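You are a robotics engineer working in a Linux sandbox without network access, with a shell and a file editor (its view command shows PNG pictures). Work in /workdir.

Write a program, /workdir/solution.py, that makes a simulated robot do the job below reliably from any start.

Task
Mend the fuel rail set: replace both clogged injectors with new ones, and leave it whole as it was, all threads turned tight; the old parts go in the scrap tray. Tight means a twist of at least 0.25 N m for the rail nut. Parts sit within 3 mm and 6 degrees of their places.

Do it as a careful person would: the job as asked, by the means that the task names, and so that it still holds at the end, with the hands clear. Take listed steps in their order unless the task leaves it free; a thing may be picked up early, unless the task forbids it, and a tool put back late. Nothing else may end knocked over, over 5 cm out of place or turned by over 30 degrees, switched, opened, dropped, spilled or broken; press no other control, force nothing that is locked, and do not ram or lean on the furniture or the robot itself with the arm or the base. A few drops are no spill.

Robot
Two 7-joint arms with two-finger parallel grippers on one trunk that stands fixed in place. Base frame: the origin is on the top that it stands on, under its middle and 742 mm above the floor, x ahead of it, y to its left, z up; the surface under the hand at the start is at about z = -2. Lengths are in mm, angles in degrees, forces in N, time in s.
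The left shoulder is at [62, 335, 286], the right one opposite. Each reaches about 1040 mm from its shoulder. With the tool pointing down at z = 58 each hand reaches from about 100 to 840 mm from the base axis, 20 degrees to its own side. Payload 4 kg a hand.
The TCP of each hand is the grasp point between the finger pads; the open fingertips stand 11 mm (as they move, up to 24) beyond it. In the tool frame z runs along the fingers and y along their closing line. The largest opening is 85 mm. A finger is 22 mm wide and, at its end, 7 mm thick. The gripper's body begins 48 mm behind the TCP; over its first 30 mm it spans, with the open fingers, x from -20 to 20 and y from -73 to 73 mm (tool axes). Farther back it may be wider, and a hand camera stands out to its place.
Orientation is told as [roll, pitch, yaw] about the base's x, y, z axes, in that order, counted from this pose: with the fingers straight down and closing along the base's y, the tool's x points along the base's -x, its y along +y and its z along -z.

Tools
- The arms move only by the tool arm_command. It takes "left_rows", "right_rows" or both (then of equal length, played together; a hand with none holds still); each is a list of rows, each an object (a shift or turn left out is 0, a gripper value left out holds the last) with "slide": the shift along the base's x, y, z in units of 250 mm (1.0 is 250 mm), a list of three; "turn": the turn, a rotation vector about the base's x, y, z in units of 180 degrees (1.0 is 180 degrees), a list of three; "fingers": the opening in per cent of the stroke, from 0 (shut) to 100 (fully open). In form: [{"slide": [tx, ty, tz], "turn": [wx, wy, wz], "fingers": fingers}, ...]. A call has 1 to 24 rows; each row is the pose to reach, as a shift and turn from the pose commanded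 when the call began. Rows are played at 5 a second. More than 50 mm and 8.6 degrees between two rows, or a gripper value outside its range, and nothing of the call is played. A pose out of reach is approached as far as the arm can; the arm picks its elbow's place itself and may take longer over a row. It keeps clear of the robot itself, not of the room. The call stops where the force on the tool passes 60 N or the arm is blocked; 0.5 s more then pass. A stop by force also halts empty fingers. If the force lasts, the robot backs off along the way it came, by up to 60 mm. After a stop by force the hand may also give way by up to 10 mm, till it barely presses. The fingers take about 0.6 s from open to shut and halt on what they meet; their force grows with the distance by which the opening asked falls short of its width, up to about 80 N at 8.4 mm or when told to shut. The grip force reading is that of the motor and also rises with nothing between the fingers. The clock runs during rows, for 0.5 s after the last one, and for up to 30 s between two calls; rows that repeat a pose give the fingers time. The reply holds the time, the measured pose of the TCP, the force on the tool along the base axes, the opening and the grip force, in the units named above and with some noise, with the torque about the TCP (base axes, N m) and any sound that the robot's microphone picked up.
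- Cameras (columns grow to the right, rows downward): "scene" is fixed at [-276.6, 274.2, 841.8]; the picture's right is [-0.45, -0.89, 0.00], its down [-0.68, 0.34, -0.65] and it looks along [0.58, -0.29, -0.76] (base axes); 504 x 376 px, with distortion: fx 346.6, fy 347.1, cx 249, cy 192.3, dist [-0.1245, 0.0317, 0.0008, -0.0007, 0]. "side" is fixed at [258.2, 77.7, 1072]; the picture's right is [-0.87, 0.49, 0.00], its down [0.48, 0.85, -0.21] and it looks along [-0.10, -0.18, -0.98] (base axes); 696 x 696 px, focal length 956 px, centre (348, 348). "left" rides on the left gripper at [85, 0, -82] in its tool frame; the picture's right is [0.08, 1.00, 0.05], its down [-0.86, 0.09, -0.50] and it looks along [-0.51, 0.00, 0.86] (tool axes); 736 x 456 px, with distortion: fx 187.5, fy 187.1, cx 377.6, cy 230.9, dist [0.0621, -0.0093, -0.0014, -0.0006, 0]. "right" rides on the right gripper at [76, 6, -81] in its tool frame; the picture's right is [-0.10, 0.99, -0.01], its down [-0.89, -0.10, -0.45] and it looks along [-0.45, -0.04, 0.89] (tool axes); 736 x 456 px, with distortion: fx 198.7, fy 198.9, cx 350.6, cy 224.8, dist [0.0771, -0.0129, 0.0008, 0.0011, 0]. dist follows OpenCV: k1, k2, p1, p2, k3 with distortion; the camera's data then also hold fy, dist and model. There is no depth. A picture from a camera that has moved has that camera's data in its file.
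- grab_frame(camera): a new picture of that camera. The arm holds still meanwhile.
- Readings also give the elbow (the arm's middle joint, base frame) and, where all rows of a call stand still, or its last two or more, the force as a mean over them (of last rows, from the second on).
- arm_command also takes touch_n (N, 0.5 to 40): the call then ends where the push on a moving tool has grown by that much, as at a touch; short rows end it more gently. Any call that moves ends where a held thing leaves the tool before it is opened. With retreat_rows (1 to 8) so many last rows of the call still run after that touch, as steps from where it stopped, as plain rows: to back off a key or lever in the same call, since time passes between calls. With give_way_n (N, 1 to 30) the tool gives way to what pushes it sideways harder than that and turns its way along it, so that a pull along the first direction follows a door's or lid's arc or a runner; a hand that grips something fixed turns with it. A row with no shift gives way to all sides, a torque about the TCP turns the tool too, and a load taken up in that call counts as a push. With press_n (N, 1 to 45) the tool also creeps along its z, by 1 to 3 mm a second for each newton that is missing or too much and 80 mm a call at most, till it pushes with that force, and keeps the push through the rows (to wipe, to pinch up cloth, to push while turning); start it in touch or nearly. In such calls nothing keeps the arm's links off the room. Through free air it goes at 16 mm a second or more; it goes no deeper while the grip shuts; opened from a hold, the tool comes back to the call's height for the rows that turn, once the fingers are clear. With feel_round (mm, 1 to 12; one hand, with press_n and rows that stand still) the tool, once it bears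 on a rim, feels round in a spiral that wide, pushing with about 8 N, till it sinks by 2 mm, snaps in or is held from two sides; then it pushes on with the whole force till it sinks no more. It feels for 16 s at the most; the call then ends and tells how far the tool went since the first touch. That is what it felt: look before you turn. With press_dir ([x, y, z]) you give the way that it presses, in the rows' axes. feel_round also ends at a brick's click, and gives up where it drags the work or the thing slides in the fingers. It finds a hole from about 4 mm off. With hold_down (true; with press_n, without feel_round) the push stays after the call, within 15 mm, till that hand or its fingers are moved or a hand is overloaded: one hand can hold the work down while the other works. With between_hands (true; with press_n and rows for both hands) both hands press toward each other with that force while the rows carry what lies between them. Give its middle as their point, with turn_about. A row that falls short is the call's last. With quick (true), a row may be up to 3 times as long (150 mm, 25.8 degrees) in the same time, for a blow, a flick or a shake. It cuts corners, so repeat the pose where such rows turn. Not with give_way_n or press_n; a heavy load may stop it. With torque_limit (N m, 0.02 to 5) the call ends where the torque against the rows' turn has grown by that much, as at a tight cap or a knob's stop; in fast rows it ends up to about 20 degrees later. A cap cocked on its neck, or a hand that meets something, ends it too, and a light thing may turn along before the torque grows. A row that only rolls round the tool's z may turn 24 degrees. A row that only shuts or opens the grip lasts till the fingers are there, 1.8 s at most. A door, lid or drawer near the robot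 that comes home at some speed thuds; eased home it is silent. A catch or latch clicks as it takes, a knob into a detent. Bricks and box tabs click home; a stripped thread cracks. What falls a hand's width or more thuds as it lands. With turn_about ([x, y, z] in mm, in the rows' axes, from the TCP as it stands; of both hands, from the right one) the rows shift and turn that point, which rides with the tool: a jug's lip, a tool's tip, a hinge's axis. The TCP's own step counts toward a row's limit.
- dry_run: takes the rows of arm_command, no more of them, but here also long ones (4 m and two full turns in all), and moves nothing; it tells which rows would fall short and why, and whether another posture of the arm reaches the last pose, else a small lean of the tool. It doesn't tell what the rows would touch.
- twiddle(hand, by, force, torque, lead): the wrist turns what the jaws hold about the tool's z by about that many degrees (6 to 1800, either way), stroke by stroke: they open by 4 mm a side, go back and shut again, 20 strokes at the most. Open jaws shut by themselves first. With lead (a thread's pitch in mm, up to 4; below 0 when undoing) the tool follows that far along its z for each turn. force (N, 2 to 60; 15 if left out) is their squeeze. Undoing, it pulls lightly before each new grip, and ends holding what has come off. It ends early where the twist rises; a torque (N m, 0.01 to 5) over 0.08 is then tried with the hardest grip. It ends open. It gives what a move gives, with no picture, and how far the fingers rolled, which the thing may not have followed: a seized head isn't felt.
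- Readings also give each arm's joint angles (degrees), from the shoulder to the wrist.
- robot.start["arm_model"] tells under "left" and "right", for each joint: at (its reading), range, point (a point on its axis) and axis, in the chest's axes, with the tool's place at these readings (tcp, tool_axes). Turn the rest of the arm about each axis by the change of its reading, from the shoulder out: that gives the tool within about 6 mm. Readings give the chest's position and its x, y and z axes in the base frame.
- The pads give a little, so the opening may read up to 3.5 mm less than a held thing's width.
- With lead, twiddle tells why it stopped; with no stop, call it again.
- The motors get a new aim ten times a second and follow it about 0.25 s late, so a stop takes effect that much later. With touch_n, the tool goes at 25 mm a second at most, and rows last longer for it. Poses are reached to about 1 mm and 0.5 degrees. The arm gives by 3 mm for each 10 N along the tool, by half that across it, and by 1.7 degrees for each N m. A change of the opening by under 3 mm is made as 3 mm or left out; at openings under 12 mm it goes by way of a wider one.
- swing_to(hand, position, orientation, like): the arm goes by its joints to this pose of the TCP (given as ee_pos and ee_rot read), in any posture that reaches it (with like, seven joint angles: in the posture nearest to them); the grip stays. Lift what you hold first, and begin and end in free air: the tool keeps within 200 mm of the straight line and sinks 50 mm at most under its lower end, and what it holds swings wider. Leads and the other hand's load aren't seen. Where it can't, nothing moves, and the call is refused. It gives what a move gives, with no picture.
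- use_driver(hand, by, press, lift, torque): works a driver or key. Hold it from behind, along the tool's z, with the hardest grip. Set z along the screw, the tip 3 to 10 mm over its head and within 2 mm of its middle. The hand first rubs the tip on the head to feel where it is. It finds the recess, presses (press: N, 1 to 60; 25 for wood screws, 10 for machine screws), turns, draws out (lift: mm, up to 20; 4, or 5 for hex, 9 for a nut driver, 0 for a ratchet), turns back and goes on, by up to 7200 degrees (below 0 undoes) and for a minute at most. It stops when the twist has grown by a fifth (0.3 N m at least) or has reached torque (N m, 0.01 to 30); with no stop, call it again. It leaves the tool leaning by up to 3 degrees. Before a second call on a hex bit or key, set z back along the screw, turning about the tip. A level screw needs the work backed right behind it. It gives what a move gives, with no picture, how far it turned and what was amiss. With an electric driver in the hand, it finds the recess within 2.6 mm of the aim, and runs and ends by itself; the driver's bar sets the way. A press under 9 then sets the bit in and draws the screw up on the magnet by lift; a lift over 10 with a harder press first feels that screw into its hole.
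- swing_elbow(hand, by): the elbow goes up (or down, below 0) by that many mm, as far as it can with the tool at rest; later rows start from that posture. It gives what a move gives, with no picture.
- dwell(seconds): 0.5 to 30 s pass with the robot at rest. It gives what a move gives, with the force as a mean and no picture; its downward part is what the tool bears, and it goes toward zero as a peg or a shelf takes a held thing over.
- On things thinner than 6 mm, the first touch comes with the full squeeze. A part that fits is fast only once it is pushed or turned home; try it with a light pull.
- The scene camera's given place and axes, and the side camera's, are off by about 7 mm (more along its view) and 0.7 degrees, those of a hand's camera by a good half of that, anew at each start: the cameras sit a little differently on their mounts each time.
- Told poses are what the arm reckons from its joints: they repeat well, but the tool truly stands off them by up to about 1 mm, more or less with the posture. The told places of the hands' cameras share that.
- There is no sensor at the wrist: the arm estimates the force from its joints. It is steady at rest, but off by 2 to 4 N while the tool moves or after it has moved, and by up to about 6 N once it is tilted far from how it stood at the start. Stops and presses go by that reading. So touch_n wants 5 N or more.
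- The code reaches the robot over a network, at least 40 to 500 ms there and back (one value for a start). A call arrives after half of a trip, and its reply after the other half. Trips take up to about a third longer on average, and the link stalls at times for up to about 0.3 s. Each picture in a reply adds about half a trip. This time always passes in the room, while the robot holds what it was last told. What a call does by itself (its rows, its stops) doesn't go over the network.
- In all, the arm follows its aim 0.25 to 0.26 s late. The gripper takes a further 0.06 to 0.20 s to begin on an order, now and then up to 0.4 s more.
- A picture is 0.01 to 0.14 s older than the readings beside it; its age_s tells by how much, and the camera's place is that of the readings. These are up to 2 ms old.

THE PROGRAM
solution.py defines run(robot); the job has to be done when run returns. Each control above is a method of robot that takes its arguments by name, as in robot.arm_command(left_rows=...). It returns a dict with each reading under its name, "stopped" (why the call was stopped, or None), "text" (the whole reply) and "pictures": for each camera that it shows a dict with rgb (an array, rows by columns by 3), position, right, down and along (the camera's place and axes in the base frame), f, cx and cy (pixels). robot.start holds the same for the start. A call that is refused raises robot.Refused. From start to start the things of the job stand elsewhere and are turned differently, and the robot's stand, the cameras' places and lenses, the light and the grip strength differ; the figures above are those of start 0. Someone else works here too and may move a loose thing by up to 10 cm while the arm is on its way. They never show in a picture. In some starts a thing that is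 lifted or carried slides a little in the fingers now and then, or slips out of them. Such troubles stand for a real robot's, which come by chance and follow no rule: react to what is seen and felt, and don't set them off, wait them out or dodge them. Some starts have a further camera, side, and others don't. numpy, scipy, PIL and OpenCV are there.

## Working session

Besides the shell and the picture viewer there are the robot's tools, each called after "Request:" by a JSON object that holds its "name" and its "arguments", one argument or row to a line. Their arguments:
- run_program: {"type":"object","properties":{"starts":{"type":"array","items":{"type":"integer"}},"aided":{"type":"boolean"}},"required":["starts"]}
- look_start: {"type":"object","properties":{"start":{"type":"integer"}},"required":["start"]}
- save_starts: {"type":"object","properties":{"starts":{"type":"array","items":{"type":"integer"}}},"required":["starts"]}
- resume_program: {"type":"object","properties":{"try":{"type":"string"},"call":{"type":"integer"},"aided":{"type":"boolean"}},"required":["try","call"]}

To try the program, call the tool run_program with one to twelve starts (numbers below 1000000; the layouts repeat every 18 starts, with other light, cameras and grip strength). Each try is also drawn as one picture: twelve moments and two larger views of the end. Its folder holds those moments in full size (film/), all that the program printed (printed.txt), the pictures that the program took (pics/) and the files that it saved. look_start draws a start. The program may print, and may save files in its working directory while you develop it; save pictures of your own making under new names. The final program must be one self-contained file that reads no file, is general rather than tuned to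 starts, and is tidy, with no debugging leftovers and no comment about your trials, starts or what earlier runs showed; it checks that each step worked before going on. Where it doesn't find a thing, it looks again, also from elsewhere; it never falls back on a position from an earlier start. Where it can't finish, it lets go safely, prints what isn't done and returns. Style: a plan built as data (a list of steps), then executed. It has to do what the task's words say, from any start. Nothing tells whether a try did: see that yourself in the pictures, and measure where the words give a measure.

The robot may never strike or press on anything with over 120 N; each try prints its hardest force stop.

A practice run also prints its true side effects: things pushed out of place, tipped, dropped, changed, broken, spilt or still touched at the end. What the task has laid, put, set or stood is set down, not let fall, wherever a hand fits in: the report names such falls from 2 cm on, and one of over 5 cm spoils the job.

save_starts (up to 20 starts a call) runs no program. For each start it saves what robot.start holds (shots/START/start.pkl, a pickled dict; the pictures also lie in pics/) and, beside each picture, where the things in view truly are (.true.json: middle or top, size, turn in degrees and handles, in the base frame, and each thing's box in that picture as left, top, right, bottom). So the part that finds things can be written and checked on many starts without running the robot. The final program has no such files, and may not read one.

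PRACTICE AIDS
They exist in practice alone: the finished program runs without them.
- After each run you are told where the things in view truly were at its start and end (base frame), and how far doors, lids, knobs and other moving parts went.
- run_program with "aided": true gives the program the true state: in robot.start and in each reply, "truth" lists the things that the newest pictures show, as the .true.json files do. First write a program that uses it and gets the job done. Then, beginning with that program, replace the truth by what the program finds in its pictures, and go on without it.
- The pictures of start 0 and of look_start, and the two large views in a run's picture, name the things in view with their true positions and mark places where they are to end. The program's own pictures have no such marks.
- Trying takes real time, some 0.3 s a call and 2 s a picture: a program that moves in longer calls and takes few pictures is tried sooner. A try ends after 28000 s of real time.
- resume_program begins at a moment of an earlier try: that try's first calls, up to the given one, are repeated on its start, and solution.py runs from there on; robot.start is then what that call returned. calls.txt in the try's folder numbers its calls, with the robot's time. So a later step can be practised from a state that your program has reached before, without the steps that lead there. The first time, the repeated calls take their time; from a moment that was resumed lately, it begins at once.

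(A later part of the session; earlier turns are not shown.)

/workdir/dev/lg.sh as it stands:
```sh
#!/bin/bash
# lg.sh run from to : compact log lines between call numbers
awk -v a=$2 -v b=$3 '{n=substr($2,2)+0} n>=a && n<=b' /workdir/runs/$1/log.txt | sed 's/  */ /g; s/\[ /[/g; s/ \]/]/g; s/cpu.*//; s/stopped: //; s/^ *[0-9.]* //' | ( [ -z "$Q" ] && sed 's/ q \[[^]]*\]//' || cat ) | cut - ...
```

```bash
cd /workdir/dev; W=260 Q=1 ./lg.sh 029_start99 195 226; echo ......; W=260 Q=1 ./lg.sh 029_start99 226 306 | grep "lift"; echo; grep -n "STEP\|Trouble" ../runs/028_start99/log.txt | head -40
```

```text
#195 L follow<move<let_go [394.4 524.8 60.6] [-0.3 0.1 -169.7] g 32.8 F [-1 0 -2] T 0.09 q [-31 32 -1 117 2 30 18]
#195 STEP scrap the first clogged injector
#196 L follow<move<travel [394.5 524.8 90.4] [-0.3 0.1 -169.7] g 32.8 F [0 1 -2] T 0.13 q [-31 29 -2 115 2 36 18]
#198 L follow<travel<travel [369.8 540. 379.2] [0. -0.3 -120.2] g 32.8 F [0 0 -1] T 0.08 q [-26 8 10 84 -2 88 -24]
#199 R set_gap<travel<travel [369.9 -539.6 379.5] [0.2 0.2 119.8] g 24.1 F [2 0 0] T -0.04 q [-40 8 -7 84 1 88 -27]
#201 R follow<travel<travel [244.5 213.2 333.3] [-0.2 -0.2 -125.2] g 24.1 F [2 0 0] T -0.03 q [57 42 -38 46 24 98 -29]
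#202 R follow<travel<travel [243.8 212.7 157.7] [-0.2 -0.2 -125.2] g 24.1 F [1 0 0] T -0.13 q [54 48 -36 70 28 70 -35]
#203 view 21 right look<pull_injector<scrap_injector
#204 R follow<move<settle [244.2 213. 131.6] [-0.1 0.3 -124.7] g 24.1 F [0 -1 0] T 0.04 q [53 50 -37 73 30 67 -36]
#205 R shift<feel<close_on [243.6 213.3 111.6] [-0.1 0.3 -124.7] g 24.1 F [0 -1 2] T 0.03 q [53 51 -36 74 30 64 -37]
#206 R set_gap<close_on<pull_injector [243.4 213.2 111.8] [0.3 0.2 -124.5] g 12.3 F [-1 -1 2] T 0.08 q [54 51 -36 74 31 65 -37]
#207 view 22 right look<take<lift
#207 SEE injector fit_in_hand [239.4 213.7 63.4] yaw -90.1 tilt 1.5 grip [1.3 -0. 78.2] chg [1.2 -0. 2.1] [-0. 1.3 -4.3] 
#208 R shift<lift<pull_injector [243.6 213.2 111.8] [0.2 -0.4 -124.7] g 12.3 F [5 17 -30] T 0.0 q [54 51 -36 73 30 66 -36]
#209 R shift<lift<pull_injector [243.4 213.2 111.8] [0.2 0. -124.8] g 12.3 F [0 0 1] T -0.04 q [54 51 -35 73 30 65 -36]
#209 PRINT Trouble in the step 'scrap the first clogged injector': the injector does not come up.
#210 R set_gap<draw_back<carry_out [243.8 213.3 111.4] [0.2 0.1 -124.8] g 17.9 F [0 -1 1] T 0.0 q [54 51 -35 73 30 65 -36]
#211 R shift<draw_back<carry_out [243.8 212.9 141.5] [0.2 0.1 -124.8] g 17.9 F [2 -1 -1] T -0.03 q [54 49 -36 72 29 68 -35]
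#211 STEP scrap the first clogged injector
#212 R follow<move<travel [243.9 213.5 171.7] [0.2 0.1 -124.7] g 17.9 F [2 -1 -2] T -0.12 q [54 47 -36 69 27 72 -34]
#213 R set_gap<travel<travel [244. 213.5 171.4] [0.2 0. -124.8] g 24.1 F [2 -1 -2] T -0.11 q [54 47 -36 69 27 72 -34]
#215 R follow<travel<travel [243. 213. 157.2] [0.3 0.1 -109.8] g 24.1 F [1 0 0] T 0.0 q [52 49 -40 70 31 71 -22]
#216 view 23 right look<pull_injector<scrap_injector
#217 R follow<move<settle [243.3 213.2 131.1] [0.2 0. -109.8] g 24.1 F [0 -1 0] T -0.01 q [52 51 -39 72 32 68 -23]
#218 R follow<move<settle [243.5 213.3 132.5] [0.3 0.1 -109.8] g 24.1 F [0 -1 -1] T -0.05 q [52 51 -39 72 32 68 -23]
#219 R shift<feel<close_on [243.5 213.2 111.8] [0.3 0. -109.8] g 24.1 F [0 1 0] T -0.03 q [53 52 -38 73 33 66 -23]
#220 R set_gap<close_on<pull_injector [243.7 213.2 112.1] [0.3 0. -110.] g 12.3 F [0 1 1] T -0.15 q [53 52 -38 73 33 66 -24]
#221 view 24 right look<take<lift
#221 SEE injector fit_in_hand [239.3 213.4 62.3] yaw -91.3 tilt 0.6 grip [0.5 -0. 79.7] chg [0.5 -0. 3.2] [-0. 0.5 -3.7] 
#222 R shift<lift<pull_injector [243.9 213.3 112.1] [0. -0.6 -109.8] g 12.3 F [7 18 -32] T -0.01 q [53 52 -38 72 32 67 -23]
#223 R shift<lift<pull_injector [243.7 213.2 112.2] [0.1 -0.1 -109.8] g 12.3 F [1 2 0] T -0.01 q [53 52 -38 73 32 66 -23]
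#223 PRINT Trouble in the step 'scrap the first clogged injector': the injector does not come up.
#224 R set_gap<draw_back<carry_out [243.7 213. 111.9] [0.1 -0.1 -109.8] g 17.9 F [1 1 0] T -0.08 q [53 52 -38 73 32 66 -23]
#225 R shift<draw_back<carry_out [243.3 213.9 143.] [0.1 -0.1 -109.8] g 17.9 F [2 0 -2] T -0.05 q [52 50 -40 71 32 70 -22]
#225 STEP scrap the first clogged injector
#226 R follow<move<travel [243.3 214.1 172.2] [0.1 -0.1 -109.8] g 17.9 F [2 0 -1] T -0.18 q [52 48 -40 68 30 74 -21]
......
#235 view 26 right look<take<lift
#236 R shift<lift<pull_injector [243.8 213.6 111.9] [0. -0.5 -94.8] g 12.3 F [7 16 -32] T -0.02 q [51 54 -43 72 36 68 -10]
#237 R shift<lift<pull_injector [243.7 213.5 111.9] [0.1 -0.1 -94.8] g 12.3 F [2 0 1] T -0.06 q [51 53 -42 73 36 67 -10]
#249 view 28 right look<take<lift
#250 R shift<lift<pull_injector [244.3 212.9 111.7] [-0.4 -0.6 -79.7] g 12.3 F [6 17 -30] T 0.06 q [63 48 -16 73 13 62 20]
#251 R shift<lift<pull_injector [244.3 212.8 111.7] [-0.3 -0.3 -79.8] g 12.3 F [0 0 1] T 0.0 q [63 47 -16 73 13 62 20]
#262 view 30 right look<take<lift
#263 R shift<lift<pull_injector [244.3 213.1 111.9] [-0.8 -0.6 -64.8] g 12.3 F [7 16 -29] T 0.01 q [61 48 -20 72 16 63 33]
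#264 R shift<lift<pull_injector [244.2 213.1 112.] [-0.6 -0.5 -64.7] g 12.3 F [2 0 1] T 0.01 q [61 48 -20 73 16 63 33]
#276 view 32 right look<take<lift
#277 R shift<lift<pull_injector [244.2 214.1 111.7] [-1.4 -0.7 -49.9] g 12.3 F [8 16 -29] T -0.02 q [60 50 -24 71 19 65 46]
#278 R shift<lift<pull_injector [244.2 214.2 111.7] [-1.3 -0.7 -49.9] g 12.3 F [2 -1 2] T -0.04 q [60 49 -24 71 19 64 46]
#290 view 34 right look<take<lift
#291 R shift<lift<pull_injector [244.6 213.8 112.1] [1.5 1.5 130.2] g 12.3 F [7 16 -26] T -0.04 q [80 48 18 72 -14 65 -111]
#292 R shift<lift<pull_injector [244.8 213.7 112.1] [1.4 1.1 130.2] g 12.3 F [2 0 3] T -0.03 q [80 48 18 72 -14 64 -111]
#303 view 36 right look<take<lift
#304 R shift<lift<pull_injector [244.3 213.9 113.2] [1.2 2.1 115.2] g 12.3 F [8 17 -29] T -0.02 q [82 48 21 71 -16 66 -125]
#305 R shift<lift<pull_injector [244.4 213.8 113.2] [1.2 1.6 115.2] g 12.3 F [4 1 -1] T -0.06 q [82 48 21 72 -16 65 -125]

3:   0.0 #0 STEP find the set, the tray and the new injectors
26:  67.5 #28 STEP take off the first rail nut
103: 265.2 #104 STEP take off the second rail nut
173: 425.3 #173 STEP take off the rail
195: 467.5 #195 STEP scrap the first clogged injector
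209: 493.5 #209 PRINT Trouble in the step 'scrap the first clogged injector': the injector does not come up.
212: 496.6 #211 STEP scrap the first clogged injector
224: 513.4 #222 PRINT Trouble in the step 'scrap the first clogged injector': the injector does not come up.
227: 516.2 #224 STEP scrap the first clogged injector
239: 533.0 #235 PRINT Trouble in the step 'scrap the first clogged injector': the injector does not come up.
242: 535.8 #237 STEP scrap the first clogged injector
254: 552.3 #248 PRINT Trouble in the step 'scrap the first clogged injector': the injector does not come up.
257: 555.8 #250 STEP scrap the first clogged injector
271: 575.2 #263 PRINT Trouble in the step 'scrap the first clogged injector': the injector does not come up.
274: 578.2 #265 STEP scrap the first clogged injector
286: 595.0 #276 PRINT Trouble in the step 'scrap the first clogged injector': the injector does not come up.
289: 598.1 #278 STEP scrap the first clogged injector
315: 652.3 #306 STEP scrap the second clogged injector
338: 697.6 #330 STEP fit the first new injector
407: 816.8 #394 STEP fit the second new injector
476: 923.3 #456 STEP put the rail back
514: 985.8 #493 STEP screw the first rail nut on tight
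536:1017.4 #514 PRINT Trouble in the step 'screw the first rail nut on tight': the nut slipped out of the left hand.
539:1020.8 #516 STEP screw the first rail nut on tight
641:1233.6 #637 PRINT Trouble in the step 'screw the first rail nut on tight': the nut is nowhere to be seen.
644:1237.2 #639 STEP screw the first rail nut on tight
733:1425.4 #744 PRINT Trouble in the step 'screw the first rail nut on tight': the nut is nowhere to be seen.
736:1429.0 #746 STEP screw the first rail nut on tight
837:1644.1 #866 PRINT Trouble in the step 'screw the first rail nut on tight': the nut is nowhere to be seen.
840:1647.6 #868 STEP screw the first rail nut on tight
929:1836.0 #973 PRINT Trouble in the step 'screw the first rail nut on tight': the nut is nowhere to be seen.
932:1839.6 #975 STEP screw the first rail nut on tight
1022:2049.3 #1082 PRINT Trouble in the step 'screw the first rail nut on tight': the nut is nowhere to be seen.
1025:2052.9 #1084 STEP screw the first rail nut on tight
1108:2241.4 #1185 PRINT Trouble in the step 'screw the first rail nut on tight': the nut is nowhere to be seen.
1111:2245.0 #1187 STEP screw the first rail nut on tight
1212:2472.3 #1310 PRINT Trouble in the step 'screw the first rail nut on tight': the nut is nowhere to be seen.
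1215:2476.0 #1312 STEP bring the hands clear
```

```bash
cd /workdir/dev; cat src/f_things.py
```

```text
# ---------------------------------------------------------------- the loose things

WORK_AREA = (-80, 760), (-680, 680)
FAINT_MATCH, GOOD_MATCH = 0.3, 0.55
FIXED = 1e-3


@dataclass(eq=False)
class Grasp:
    """A way to take a thing. `laying` are the tool's axes for setting it down again, unless it then points down.

    Held by its "top" a thing can be mounted, by its "side" handed over; if the hold is "awkward", only set down.
    """
    tool: Pose
    width: float
    hold: str = "top"
    cost: float = 0.0
    laying: np.ndarray = None


def above_table(tool, width, table):
    """A tool pose, drawn back as far as the opened fingertips need to clear the table."""
    lowest = tool(box((-11, 11), (-width / 2 - 13, width / 2 + 13), (fingertip(width),)))[:, 2].min()
    return tool.backed(max(0, table + 1.5 - lowest) / max(-tool.axes[2, 2], 0.1))


@dataclass(eq=False)
class Thing:
    """A loose part with its pose as last seen or left. `home` is where `taker` took it off the set."""
    pose: Pose
    scale: float
    mounted: bool = True
    lost: bool = False
    home: Pose = None
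    taker: Hand = None

    slides, sure_outlines = (FIXED, 3, FIXED, FIXED), 2

    def parts(self, pose=None):
        return (pose or self.pose).place(self.shape, self.scale)

    def middle(self, pose=None):
        return (pose or self.pose)(self.middle_height * self.scale * Z)

    def centred(self, middle, axes):
        """The pose with these axes in which its middle is at a point."""
        return Pose(middle, axes).backed(self.middle_height * self.scale)

    def nudged(self, pose, change):
        """A pose shifted and turned about the thing's middle, in its own axes."""
        pose = Pose(self.middle(pose), pose.axes).nudged(change)
        return self.centred(pose.at, pose.axes)

    def top_grasp(self, facing, pose=None):
        """The grasp along the thing's own z, with the camera toward this heading in the thing's frame."""
        width = self.top_width * self.scale
        tool = from_above((self.tip_height * self.scale + fingertip(width)) * Z, facing)
        return Grasp((pose or self.pose) @ tool, width)

    def grasps(self, table):
        if self.pose.axes[2, 2] > 0.7:
            return [self.top_grasp(facing) for facing in self.facings]
        return self.lying_grasps(table)

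    def homes(self):
        """The poses in which it may go back on the set."""
        return [self.home]

    def find(self, views, near, reach, table):
        """The pose round a place in which it matches the views best, and how well, from 0 to 1."""
        fits = [fit for fit in self.fits(views, near, reach, table) if -8 < self.middle(fit[0])[2] - table < 175]
        return max(fits, key=lambda fit: fit[1], default=(self.pose, 0.0))

    def seen_at(self, pose):
        """Takes a sighting, unless it only confirms where a hand has left the thing, which is known more exactly."""
        if self.lost or norm(np.vstack(self.parts(pose)) - np.vstack(self.parts())).max() > self.sight_error:
            self.pose, self.lost = pose, False

    def fit_in_hand(self, views, grip):
        """Refines the thing's pose in a hand from views that are given in the tool frame."""
        pivot = upright((fingertip(self.top_width) - 4) * Z)
        spreads, count, offsets = (*self.slides, 0.3, FIXED), self.sure_outlines, (0,)
        if len(views) > 1:
            spreads, count, offsets = (2, 2, 5, self.slides[3], 0.3, 3), None, (0, -4, 4)

        def slid(x):
            return pivot.nudged((x[0], 0, x[1], x[5], x[2], 0)) @ pivot.inverse() @ grip @ upright(ORIGIN, x[3])

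        fits = []
        for aside, sunk, tilt in itertools.product(offsets, (0, 3.5, 7), offsets):
            start = (aside, sunk, 0, 0, 0, 2 * tilt)
            x, shares = align(views, lambda x: self.outlines(slid(x + start).moved(x[4] * Y))[:count], spreads)
            fits.append((shares.mean() - norm(start) / 200, x + start))
        return slid(max(fits, key=lambda fit: fit[0])[1])


def nut_outlines(pose, scale, face=1):
    return [(tint, [pose(edge * scale)], []) for tint, edge in NUT_EDGES[face]]


def dark_spots(view):
    """The pixels in the middle of small dark spots, the darkest first."""
    light = np.log(view.tint("light") + 10)
    depth = np.max([cv2.GaussianBlur(light, (0, 0), 2 * size) - cv2.GaussianBlur(light, (0, 0), size)
                    for size in (1, 1.8, 3.2, 5)], axis=0)
    peaks = (depth == cv2.dilate(depth, np.ones((9, 9)))) & (depth > 0.08) & (view.clear > 0)
    return np.argwhere(peaks)[np.argsort(-depth[peaks]), ::-1]


def knurling(views, places):
    """For each place, how many times more speckled all views are there than on the empty table round it."""
    ratios, (disc, ring) = [], lathe(*((0, radius) for radius in (3, 6, 9, 18, 21, 24)), sides=12).reshape(2, 3, 12, 3)
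    for view in views:
        speckle = np.sqrt(cv2.cornerMinEigenVal(np.log(view.tint("light") + 10), 3).clip(0))
        inner = sample(speckle * view.clear, view.project(places[:, None, None] + disc)).mean(1)
        outer = sample(np.where(view.empty, speckle, 1), view.project(places[:, None, None] + ring)).max(1)
        ratio = np.percentile(inner, 25, axis=1) / (np.percentile(outer, 30, axis=1) + 0.004)
        ratios.append(ratio * sample(view.empty, view.project(places)))
    return np.min(ratios, axis=0)


class Nut(Thing):
    name, shape, facings = "nut", [NUT], dict.fromkeys(range(0, 360, 20), 0)
    middle_height, tip_height, top_width, sight_error = 7.5, 2.5, 24.6, 3.5

    def homes(self):
        return [upright(self.home.at, yaw) for yaw in self.facings]

    def outlines(self, pose):
        return nut_outlines(pose, self.scale)

    def likeness(self, views, middles, axes):
        """For each place, how much the views show a nut there: a dark hole in an even face with a sharp rim."""
        total = np.zeros(len(middles))
        for view, (side, rings) in itertools.product(views, NUT_RINGS.items()):
            facing = unit(view.camera.at - middles) @ axes[:, 2] * side > 0.25
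            pixels = view.project(middles[facing, None] + self.centred(ORIGIN, axes)(rings * self.scale))
            hole, face, inner, outer = np.split(np.log(sample(view.tint("light"), pixels) + 10), 4, axis=1)
            rim = np.minimum(abs(inner - outer), 0.5).mean(1)
            depth = np.minimum(np.median(face, axis=1) - hole.mean(1), 0.6)
            total[facing] += (rim + depth - 2 * face.std(1)).clip(0) * (sample(view.clear, pixels) > 0.99).all(1)
        return total

    def lying_flat(self, views, middle):
        """Its pose round this middle. With its boss up, the rim lies lower than the hole, and the face is uneven."""
        def hole(x):
            return [("dark", [top + x + lathe((0, 4.1)) * self.scale], [])]

        def rim(x):
            return [("any", [top + lathe((-1.75 - x[0], 11.9)) * self.scale], [])]

        half = self.middle_height * self.scale * Z
        top = middle + half
        top = top + align(views, hole, (2, 2, 2), (4, 3, 2))[0]
        step = 1.75 + align(views, rim, (4,), (2.5, 2.5, 2.5))[0][0]
        fan = np.multiply.outer(np.linspace(6.5, 10, 8) * self.scale, [turn(Z * way) @ X for way in range(-50, 51, 10)])
        lights = [sample(view.tint("light"), view.project(upright(top, heading(view.camera.at - top))(fan)))
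                  for view in views]
        unevenness = np.ptp(np.log(np.add(lights, 10)), axis=1).mean(1).min()
        return self.centred(top - half, DOWN if step + 15 * unevenness > 3.2 else np.eye(3))

    def fit_on_edge(self, views, middle):
        """Its pose round this middle in which its bright side stands out most, and how well that matches."""
        def placed(middle, yaw, up=Z):
            return self.centred(middle, axes_from(turn(Z * yaw) @ X, up))

        middles, yaws = middle + box(range(-10, 11), range(-10, 11), (-2, 0, 2)), range(0, 360, 6)
        contrasts = np.zeros((len(yaws), len(middles)))
        for view in views:
            light = np.log(view.tint("light") + 10)
            light += 0.3 * cv2.morphologyEx(light, cv2.MORPH_GRADIENT, np.ones((3, 3)))
            for row, yaw in zip(contrasts, yaws):
                on, off = (sample(light, view.project(middles[:, None] + points))
                           for points in placed(ORIGIN, yaw, view.camera.at - middle).place(NUT_SIDE, self.scale))
                row += (on.mean(1) - off.mean(1) - 0.6 * (on.std(1) + off.std(1))) / len(views)
        way, place = np.unravel_index(contrasts.argmax(), contrasts.shape)
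        speckle = knurling(views, middles[place] + box((-4, 0, 4), (-4, 0, 4), (0,))).max()
        return placed(middles[place], yaws[way]), min(speckle / 5, 0.54 + contrasts.max() / 4)

    def fit(self, views, pose):
        if abs(pose.axes[2, 2]) < 0.5:
            return self.fit_on_edge(views, self.middle(pose))
        face = 1 if pose.axes[2, 2] > 0 else -1
        x, shares = align(views, lambda x: nut_outlines(pose.moved(x), self.scale, face), (2, 2, 2), (4, 3, 2.5, 2.5))
        return pose.moved(x), shares.mean()

    def proven_fit(self, views, pose):
        """A fit as lying flat that counts as far as each view shows a nut's face there."""
        pose, match = self.fit(views, pose if self.mounted else self.lying_flat(views, self.middle(pose)))
        likeness = [self.likeness([view], self.middle(pose)[None], pose.axes) for view in views]
        return pose, match * np.clip(2 * np.array(likeness), 0, 1).mean()

    def fits(self, views, near, reach, table):
        """Fits close by, wherever a hole may be seen, and on its edge at the most speckled spot."""
        holes, half = [dark_spots(view)[:150] for view in views], self.middle_height * self.scale
        flat = np.vstack([view.hit(spots, table + height) - half * Z for view, spots in zip(views, holes) if len(spots)
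                          for height in np.arange(9, 170, 2.5)] + [near])
        flat, guesses = flat[norm((flat - near)[:, :2]) <= reach], []
        close_by = near + box(np.arange(-9, 10), np.arange(-9, 10), np.arange(-10, 11, 2))
        for middles, axes in ((close_by, np.eye(3)), (flat, np.eye(3)), (flat, DOWN)):
            likeness = self.likeness(views, middles, axes)
            for _ in range(2):
                middle = middles[likeness.argmax()]
                guesses += [self.centred(middle, axes)] * bool(likeness.max() > 0.2)
                likeness[norm(middles - middle) < 20] = 0
        spots = Chart.around((*near[:2], table + 12), reach + 1, 4).points.reshape(-1, 3)
        on_edge = self.fit_on_edge(views, spots[knurling(views, spots).argmax()])
        return [self.proven_fit(views, pose) for pose in guesses] + [on_edge]

    def grasps(self, table):
        """One that is not upright is rolled that way as it is set down; from a cramped place it is only taken out."""
        axis, width = self.pose.axes[:, 2], self.top_width * self.scale
        face = round(axis[2] * 0.75)
        grasps, roll = (super().grasps(table), 0) if face > 0 else ([], 72 if face else 48)
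        ways = range(0, 360, 20) if face else [heading(axis)]
        leans = -24, -12, 0, 12, 24, 32, 40
        for way, (facing, least, most), lean in itertools.product(ways, ((0, -40, 32), (180, -32, 40)), leans):
            ahead, across = turn(Z * way).T[:2]
            tool = from_above(self.middle() - ahead * lean / 6, way + facing).turned(across * lean)
            tool = above_table(tool.backed(fingertip(width) - 6), width, table)
            if roll and least + roll <= lean <= most:
                rolled = tool.turned(across * -roll)
                grasps.append(Grasp(tool, width, "awkward", max(lean, roll - lean) / 30, rolled.axes))
            grasps += [Grasp(tool @ upright((aside, 0, -3)), width, "awkward", 8 + abs(aside) / 7, tool.axes)
                       for aside in (-7, 0, 7)]
        return grasps


def rail_outlines(pose, scale, covers=()):
    valve = pose.place(RAIL_VALVE, scale)
    return [("blue", pose.place([RAIL_TUBE, *RAIL_EARS, *RAIL_CUPS], scale), [*valve, *covers]), ("any", valve, [])]


def blue_streak(views, height, shortest):
    """The middle and direction of the long blue patch at this height, and its length; None without one."""
    chart = Chart(*WORK_AREA, height, 2.5)
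    blue = cv2.dilate(np.uint8(chart.votes(views, lambda view: view.mask("blue")) > 0.55), np.ones((7, 7)))
    for pose, (length, width) in map(rectangle, chart.patches(blue, 16 * shortest)):
        if length > shortest and width < max(70, length / 4.5):
            return pose, length
    return None


class Rail(Thing):
    name, shape, facings = "rail", RAIL, {0: 0, 180: 0}
    middle_height, tip_height, top_width, sight_error = 22.0, 8.0, 22.0, 5.0

    def outlines(self, pose):
        return rail_outlines(pose, self.scale)

    def overlap(self, views, pose):
        return overlap(views, *self.outlines(pose)[0])

    def fit(self, views, pose):
        """Where it comes out nearly level, on its cups or on its side, it is fitted as level."""
        def refined(pose, turns, *reaches):
            x, shares = align(views, lambda x: self.outlines(self.nudged(pose, x)), (8, 5, 5, *turns), *reaches)
            return self.nudged(pose, x), shares

        pose, shares = refined(pose, (10, 3, 3), (12, 8, 6, 4, 3, 2.5))
        upward = np.round(pose.axes[2] * 0.6)
        if upward.any() and abs(pose.axes[2, 0]) < 0.04 and angle_between(pose.axes[2], upward) < 12:
            level = self.centred(self.middle(pose), turn(np.degrees(np.cross(pose.axes @ upward, Z))) @ pose.axes)
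            pose, shares = refined(level, FIXED + 2 * abs(upward))
        return pose, 0.6 * self.overlap(views, pose) + shares @ (0.3, 0.1)

    def fits(self, views, near, reach, table):
        """Fits from where it was, and from the ends of the blue streak in each view and in all of them together."""
        way, sightings = self.pose.axes[:, 0], []
        for view, streak in ((view, blue_streak([view], near[2], 140)) for view in views):
            if streak:
                pose, length = streak
                way = pose.axes[:, 0] * np.copysign(1, pose.axes[:, 0] @ way)
                sightings.append([(view, pose.at + end * way * length / 2) for end in (-1, 1)])
        guesses = []
        for group in [[ends] for ends in sightings] + [sightings] * (len(sightings) > 1):
            first, last = map(crossing, zip(*group))
            along, spare = unit(last - first), norm(last - first) / 2 - 178 * self.scale
            axes = axes_from(along, Z)[:, (2, 0, 1)]
            guesses += [self.centred((first + last) / 2 + shift * along, axes @ turn(X * roll))
                        for roll in range(0, 360, 90) for shift in (-spare, 0, spare)]
        guesses.sort(key=lambda pose: -self.overlap(views, pose))
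        likeliest = max((self.fit(views, pose) for pose in [self.pose] + guesses[:3]), key=lambda fit: fit[1])
        rolled = [self.nudged(likeliest[0], (0, 0, 0, roll, 0, 0)) for roll in (90, 180, 270)]
        return [likeliest] + [self.fit(views, pose) for pose in rolled]

    def lying_grasps(self, table):
        """Across the tube, between two cups or over one, so that its middle stays free for the other hand."""
        down = self.pose.axes[:, 1] * np.copysign(1, -self.pose.axes[2, 1])
        grasps = []
        for (x, low, cost), end, facing in itertools.product(((36, 0, 0), (72, 13, 0.5)), (-1, 1), (-1, 1)):
            width = (31 - low) * self.scale
            spot = self.pose(np.array([end * x, 0, (31 + low) / 2]) * self.scale)
            tool = Pose(spot, axes_from(down, self.pose.axes[:, 0] * facing))
            grasps.append(Grasp(above_table(tool.backed(fingertip(width) - 8), width, table), width, "side", cost))
        return grasps


@dataclass(eq=False)
class Injector(Thing):
    tint: str = "green"

    name, shape, facings = "injector", INJECTOR, {facing: (wrap(facing + 90) / 60) ** 2 for facing in range(0, 360, 15)}
    middle_height, tip_height, top_width, sight_error = 39.0, 55.0, 12.8, 0.0
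    slides, sure_outlines = (FIXED, 3, 5, 10), 1

    def outlines(self, pose):
        body, ends = pose.place(INJECTOR_BODY, self.scale), pose.place(INJECTOR_ENDS, self.scale)
        return [(self.tint, body, ends + pose.place(INJECTOR_SOCKET, self.scale)), ("any", ends, body),
                ("line", pose.place(INJECTOR_RINGS, self.scale), body + ends)]

    def overlap(self, views, pose=None):
        return overlap(views, *self.outlines(pose or self.pose)[0])

    def fit(self, views, pose):
        x, shares = align(views, lambda x: self.outlines(self.nudged(pose, x)), (4, 4, 4, 5, 5, 20))
        pose = self.nudged(pose, x)
        return pose, 0.6 * self.overlap(views, pose) + shares @ (0.2, 0.1, 0.1)

    def best_fits(self, views, guesses, count):
        """Fits from so many of the likeliest guesses that differ clearly."""
        different = []
        for guess in sorted(guesses, key=lambda pose: -self.overlap(views, pose)):
            if len(different) < count and all(norm(guess.way_to(other)[1]) > 35 for other in different):
                different.append(guess)
        return [self.fit(views, guess) for guess in different]

    def rolled_fits(self, views, pose):
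        return self.best_fits(views, [pose @ upright(ORIGIN, roll) for roll in range(0, 360, 15)], 2)

    def fits(self, views, near, reach, table):
        """Fits at the nearest patch of its colour, whichever way it lies or stands there."""
        chart, sightings = Chart.around(near, reach + 30, 1.5), []
        for view in views:
            patches = chart.patches(chart.votes([view], lambda view: view.mask(self.tint)) > 0.5, 150, 2500)
            middles = [patch.mean(0) for patch in patches if norm(patch.mean(0) - near) < reach]
            sightings += [(view, middle) for middle in sorted(middles, key=lambda middle: norm(middle - near))[:1]]
        if not sightings:
            return []
        middle, rests = crossing(sightings), [turn(Y * 90) @ turn(Z * roll) for roll in (10, 170, 270)] + [np.eye(3)]
        turned = [turn(Z * yaw) @ rest for yaw in range(0, 360, 15) for rest in rests]
        fits = self.best_fits(views, [self.centred(middle + 2 * axes[:, 1], axes) for axes in turned], 4)
        likeliest = max(fits, key=lambda fit: fit[1])[0]
        return fits + [fit for end_for_end in (0, 180)
                       for fit in self.rolled_fits(views, self.nudged(likeliest, (0, 0, 0, 0, end_for_end, 0)))]

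    def lying_grasps(self, table):
        """Across the nozzle end or, where that is cramped, elsewhere."""
        axis = self.pose.axes[:, 2]
        across, grasps = unit(np.cross(axis, Z)), []
        down, levelling = np.cross(axis, across), tilted(self.pose.axes, 90) @ self.pose.axes.T
        for (hold, height, width, closing, cost), pitch, lean, facing in itertools.product(
                [("side", 12, 17.8, across, 0), ("side", 17.5, 19.8, across, 0.7),
                 ("awkward", 62, 12.8, across, 0.5), ("awkward", 32, 63.5, axis, 0.5)],
                (0, -13, 13, -26, 26, -39, 39), (0, -9, 9), (-1, 1)):
            along = np.cross(closing, down)
            axes = turn(along * lean) @ turn(closing * pitch) @ axes_from(down, along * facing)
            spot, width = self.pose((height + 0.12 * pitch * (closing is across)) * self.scale * Z), width * self.scale
            tool = above_table(Pose(spot, axes).backed(fingertip(width) - 8), width, table)
            grasps.append(Grasp(tool, width, hold, cost + (pitch / 30) ** 2 + (lean / 8) ** 2, levelling @ axes))
        return grasps
```

```bash
cd /workdir/dev; cat mock.py | head -120; cat mall.sh; sed -n 1,60p src/d_parts.py
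```

```text
"""kinematic dry run of the plan: planner + python errors only"""
import glob,sys,time,pickle
for _f in sorted(glob.glob('/workdir/dev/src/[a-y]*.py')): exec(compile(open(_f).read(),_f,'exec'))
from truth import truth,start
np.set_printoptions(precision=1,suppress=True,linewidth=200)
G=dict(v=False)
def caller(n=2): return sys._getframe(n)
def local(name):
    f=sys._getframe(1)
    while f and name not in f.f_locals: f=f.f_back
    return f and f.f_locals[name]
class R:
    class Refused(Exception): pass
    def __init__(s,i):
        s.start=start(i%18); s.r={k:v for k,v in s.start.items() if k!='pictures'}; s.t=0; s.notes=[]
        s.p={n:Pose(np.array(s.r[n+'_ee_pos']),Rotation.from_euler('xyz',s.r[n+'_ee_rot'],degrees=True).as_matrix()@DOWN) for n in ('left','right')}
    def put(s,n,p):
        sd=1 if n=='left' else -1; s.p[n]=p
        s.r.update({n+'_ee_pos':p.at,n+'_ee_rot':Rotation.from_matrix(p.axes@DOWN).as_euler('xyz',degrees=True),n+'_joint angles':joints_for(sd,p),n+'_elbow':elbow_for(sd,p),'stopped':None,'text':'heard: snap'}); return dict(s.r)
    def arm_command(s,**k):
        for n in ('left','right'):
            if n+'_rows' in k:
                rows=k[n+'_rows']; assert 1<=len(rows)<=24,len(rows); s.t+=len(rows)/5+.8; p0=last=s.p[n]
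                for r in rows:
                    p=p0.moved(np.multiply(r.get('slide',ORIGIN),250)).turned(np.multiply(r.get('turn',ORIGIN),180)); a,b=last.way_to(p); last=p
                    assert norm(a)<=50 and (norm(b)<=8.6 or norm(b)<=24 and norm(np.cross(b,p.axes[:,2]))<.5),(a,b)
                    if 'fingers' in r: s.r[n+'_finger_gap']=r['fingers']*.85 or local('width') or local('grasp').width; s.t+=.6
                return s.put(n,p)
    def dry_run(s,**k): return dict(text='every row is in reach')
    def swing_to(s,hand,position,orientation,like):
        s.t+=10; s.notes.append('SWING(%s)'%local('title')); return s.put(hand,Pose(np.array(position),Rotation.from_euler('xyz',orientation,degrees=True).as_matrix()@DOWN))
    def swing_elbow(s,**k): s.notes.append('ELBOW'); return dict(s.r)
    def twiddle(s,**k): s.t+=12; return dict(s.r,stopped='torque asked')
class FV:
    def __init__(s,h): s.camera=h.pose@h.mount; s.clear=1
    def without(s,p): return s
    def seen_from(s,p): return s
Hand.look=lambda s,p=None:FV(s); Hand.calibrate=lambda *a:0; Hand.take_picture=lambda s:0
def feel(s,v,*a,**k):
    c=caller().f_code.co_name; L=caller().f_locals
    d={'park':18,'lower_home':L.get('above'),'take_off_nut':0,'unscrew':0}.get(c)
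    s.shift(v if d is None else unit(v)*d,3); return d is not None
Hand.feel=feel; Hand.push=property(lambda s:G.get('push',0)); Hand.is_held_down=lambda s:caller().f_code.co_name not in('take_off_nut','unscrew')
_shift=Hand.shift
def shift(s,v,*a,**k):
    c=caller().f_code.co_name
    if c=='press': G['push']=30*(v[2]<0); s.snapped=True; return False
    return _shift(s,v,*a,**k)
Hand.shift=shift
_roll=Hand.roll
def roll(s,*a,**k): _roll(s,*a,**k); return 'torque_limit' in k and caller().f_code.co_name=='turn_down' and local('_')>1900
Hand.roll=roll
def find(s,*a):
    if isinstance(s,Nut) and s.mounted: return upright(s.pose.at),1.
    return s.pose,1.
for c in (Nut,Rail,Injector): c.find=find; c.fit=lambda s,v,p:(p,1.)
Thing.fit_in_hand=lambda s,v,g:g; align=lambda v,sh,sp,*a:(sh(np.zeros(len(sp))),(np.zeros(len(sp)),np.ones(3)))[1]; Injector.overlap=lambda *a:float(caller().f_code.co_name in('look_at_seat','<lambda>'))
find_tray=lambda v,t:(G['b'].tray,G['b'].tray_size)
def binit(s,views):
    G['b']=s; i=G['i']; rng=np.random.default_rng(i); T=truth(i%18); g=lambda n:[t for t in T if t['name']==n]
    r=g('fuel rail')[0]; s.scale=sc=r['size'][0]/339; s.frame=upright([*r['centre'][:2],r['centre'][2]-123*sc],r['yaw']); z=s.table
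    s.rail=Rail(s.spot(0,RAIL_HEIGHT),sc); s.nuts=[Nut(s.spot(x,NUT_HEIGHT),sc) for x in STUDS]; s.studs=[n.pose.at for n in s.nuts]; s.seated=[Injector(s.spot(x,SEAT_HEIGHT),sc) for x in SEATS]
    l=min(g('leaflet'),key=lambda t:t['centre'][0]); s.leaflet=(upright([*l['centre'][:2],z],l['yaw'])@upright(-l['size'][1]/2*Y))(LEAFLET*(l['size'][0]/2+35,1,1))
    s.clogged_seats=sorted(int(np.argmin([norm(x.middle()-t['centre']) for x in s.seated])) for t in g('clogged injector'))
    if len(s.clogged_seats)<2 or i>=18: s.clogged_seats=sorted(rng.choice(4,2,False))
    t=g('scrap tray')[0]; s.tray=upright([*t['centre'][:2],z],t['yaw']); s.tray_size=np.array(t['size'])/(2,2,1); s.holder=s.spot(-rng.uniform(250,290),0).place(HOLDER,sc)
    def lying(c):
        A=turn(Z*rng.uniform(0,360))@turn(Y*90)@turn(Z*rng.choice((10,170))); return Pose(np.array([*c[:2],z+9.9*sc])-A[:,2]*32*sc,A)
    s.spares=[]; s.things=[s.rail,*s.nuts,*s.seated]
    for t in [t for t in g('port injector') if t['centre'][2]<55]:
        S=Solid(s.parts([])+STAND_PARTS)
        while True:
            c=t['centre'] if i<18 else s.frame((rng.uniform(-375,86),rng.uniform(-176,164),0))
            P=max([lying(c) for _ in range(12 if i<18 else 1)],key=lambda P:min(3,S.clearance(np.vstack(P.place(INJECTOR,sc)))))
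            if i<18 or S.clearance(np.vstack(P.place(INJECTOR,sc)))>2: break
        if i<18 and t['tilt']<20: P=upright([*t['centre'][:2],z],t['yaw'])
        s.spares.append(Injector(P,sc,False)); s.things.append(s.spares[-1])
    s.chart=Chart((60,700),(-620,620),z,5); s.bare=(abs(s.frame.local(s.chart.points)[...,:2])<(550,380)).all(2)
    if glob.glob('/tmp/bare_%d.pkl'%(i%18)): s.bare=pickle.load(open('/tmp/bare_%d.pkl'%(i%18),'rb'))
Bench.__init__=binit
_ch=cheapest
def cheapest(options,room_of,*a):
    b=_ch(options,room_of,*a); c=[o[0] for o in options if o[1] is b][0]; f=caller(); f=f.f_back if f.f_code.co_name=='choose' else f
    G['log'].append('%s %s c%.1f r%.0f %s'%(f.f_code.co_name,b[0].name[0] if isinstance(b[0],Hand) else '',c,room_of(b),b[-1].hold if isinstance(b[-1],Grasp) else ''))
    if G['v']: print('     ',G['log'][-1],(b[1][0] if isinstance(b[0],Hand) else b[0]).at,round(angle_between((b[1][0] if isinstance(b[0],Hand) else b[0]).axes[:,2],-Z)))
    if isinstance(b[-1],Grasp) and b[-1].hold!='top' and f.f_locals.get('keep'): G['r'].notes.append('%s:%s r%.0f'%(b[0].name[0],b[-1].hold,room_of(b)))
    if f.f_code.co_name=='choose_tray_place' and f.f_back.f_code.co_name=='scrap_injector': G['r'].notes.append('T%s%d'%(b[0].name[0],round(angle_between(b[1][0].axes[:,2],-Z))))
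    return b
exec(open('/workdir/dev/mock_extra.py').read())
if __name__=='__main__':
    G['v']=len(sys.argv)==2
    for i in map(int,sys.argv[1:]):
        r=R(i); G.update(i=i,log=[],r=r); t=time.time(); print(i,end=' ',flush=True); run(r); print('      sim %.0f cpu %.0f'%(r.t,time.time()-t),*r.notes,flush=True)
a=${1:-0}; n=${2:-18}; export OMP_NUM_THREADS=1 OPENBLAS_NUM_THREADS=1
(python3 mock.py $(seq $a $((a+n/2-1))) > /tmp/m1 2>&1 &  python3 mock.py $(seq $((a+n/2)) $((a+n-1))) > /tmp/m2 2>&1; wait); cat /tmp/m1 /tmp/m2 | grep -v "^Trouble\|^Not done" | sed -z 's/The fuel rail set is mended.\n */ok /g' | cut -c1-200
# ---------------------------------------------------------------- the parts' shapes

# The manifold's frame: on the table between the studs, x along the row, y toward the plenum.
SEATS, STUDS = (-108, -36, 36, 108), (-158, 158)
SEAT_HEIGHT, RAIL_HEIGHT, NUT_HEIGHT, STUD_TOP = 45.4, 100.0, 131.0, 143.0
MANIFOLD = ([box((-176, 176), (-25, 25), (0, 42)), rod((-130, 103, 38), (125, 103, 38), 27),
             box((124, 130), (75, 131), (0, 68))]
            + [rod((x, 0, 43), (x, 0, 58), 14) for x in SEATS]
            + [rod((x, 26, 24), (x, 84, 40), 15) for x in SEATS]
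            + [part + (x, 0, 0) for x in STUDS for part in (
                box((-20, 20), (-50, 50), (0, 4)), box((-6, 6), (-45, 45), (4, 8)),
                rod((0, 0, 43), (0, 0, 126), 10), rod((0, 0, 126), (0, 0, STUD_TOP), 3))])

# The rail, from the middle of its cups' rims.
RAIL_TUBE = np.vstack([box((-129, 129), (-11, 11), (13, 29)), box((-129, 129), (-9, 9), (31,))])
RAIL_EARS = [part for x in STUDS for part in (box((0.81 * x, x), (-7.8, 7.8), (26, 31)),
                                              lathe((26, 11), (31, 11)) + (x, 0, 0))]
RAIL_CUPS = [lathe((0, 10.3), (13, 10.3)) + (x, 0, 0) for x in SEATS]
RAIL_VALVE = [lathe((31, 6.5), (35.5, 6.5), sides=6), lathe((35.5, 4.7), (45.5, 4.7))]
RAIL = [RAIL_TUBE, *RAIL_EARS, *RAIL_CUPS, *RAIL_VALVE]

# A nut, from the boss on its underside. Its faces are told by their rims and holes,
# and by rings that lie in the hole, on the face, inside the rim and outside it.
NUT = lathe((0, 8.7), (3.5, 12.5), (15, 12.5))
NUT_EDGES = {1: [("any", lathe((15, 11.8))), ("dark", lathe((15, 4.1)))],
             -1: [("any", lathe((3.5, 12))), ("dark", lathe((0, 4.1)))]}
NUT_RINGS = {1: lathe((15, 2.5), (15, 8), (15, 10), (15, 14), sides=16),
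             -1: lathe((0, 2.5), (0, 6.7), (3.5, 10.5), (3.5, 14.5), sides=16)}

# Points on a nut's side as seen from its x, and points just beside it.
NUT_ARC = np.array([turn(Z * way) @ (12.5, 0, 0) for way in (-59, -31, -10, 10, 31, 59)])
NUT_SIDE = [np.vstack([NUT_ARC + 5.5 * Z, NUT_ARC + 9.5 * Z, NUT_ARC + 13.5 * Z, NUT_ARC[1:-1] / 2 + 1.5 * Z]),
            np.vstack([NUT_ARC + 17.5 * Z, NUT_ARC[::5] + 1.5 * Z, NUT_ARC[1:-1] / 2 - 2.5 * Z,
                       box((0,), (-15, 15), (5.5, 9.5, 13.5))])]

# An injector, from the tip of its nozzle, with the connector toward -y.
CONNECTOR = Pose(46.0 * Z, turn(X * 23.5))
INJECTOR_BODY = [lathe((23, 9.9), (50.8, 9.9), (54, 7.5)), CONNECTOR(box((-6.9, 6.9), (-19, -6), (-4.4, 4.4)))]
INJECTOR_ENDS = [lathe((0.5, 5), (3, 6.5), (13.5, 6.5)), lathe((13.5, 8.9), (23, 8.9)),
                 lathe((54, 6.4), (61, 6.4), (64, 4.3))]
INJECTOR_RINGS = [lathe((7.8, 6.8)), lathe((59.5, 6.7))]
INJECTOR_SOCKET = [CONNECTOR(box((-5.5, 5.5), (-19.4, -18.4), (-4, 4)))]
INJECTOR = INJECTOR_BODY + INJECTOR_ENDS

# The spares holder, from the table under its middle.
HOLDER = [box((-24, 24), (-59, 59), (0, 4))] + [lathe((4, 14), (21, 14)) + (0, y, 0) for y in (-32, 32)]

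TRAY_HEIGHT = 36.0

# The leaflet's stand, from the middle of its front edge; x runs from -1 to 1 over its width.
LEAFLET = np.vstack([box((-1, 1), (-8, 215), (0,)), box((-1, 1), (150, 215), (297,))])
LEAFLET_LEAN, LEAFLET_WIDTH = 28.0, 430.0
```

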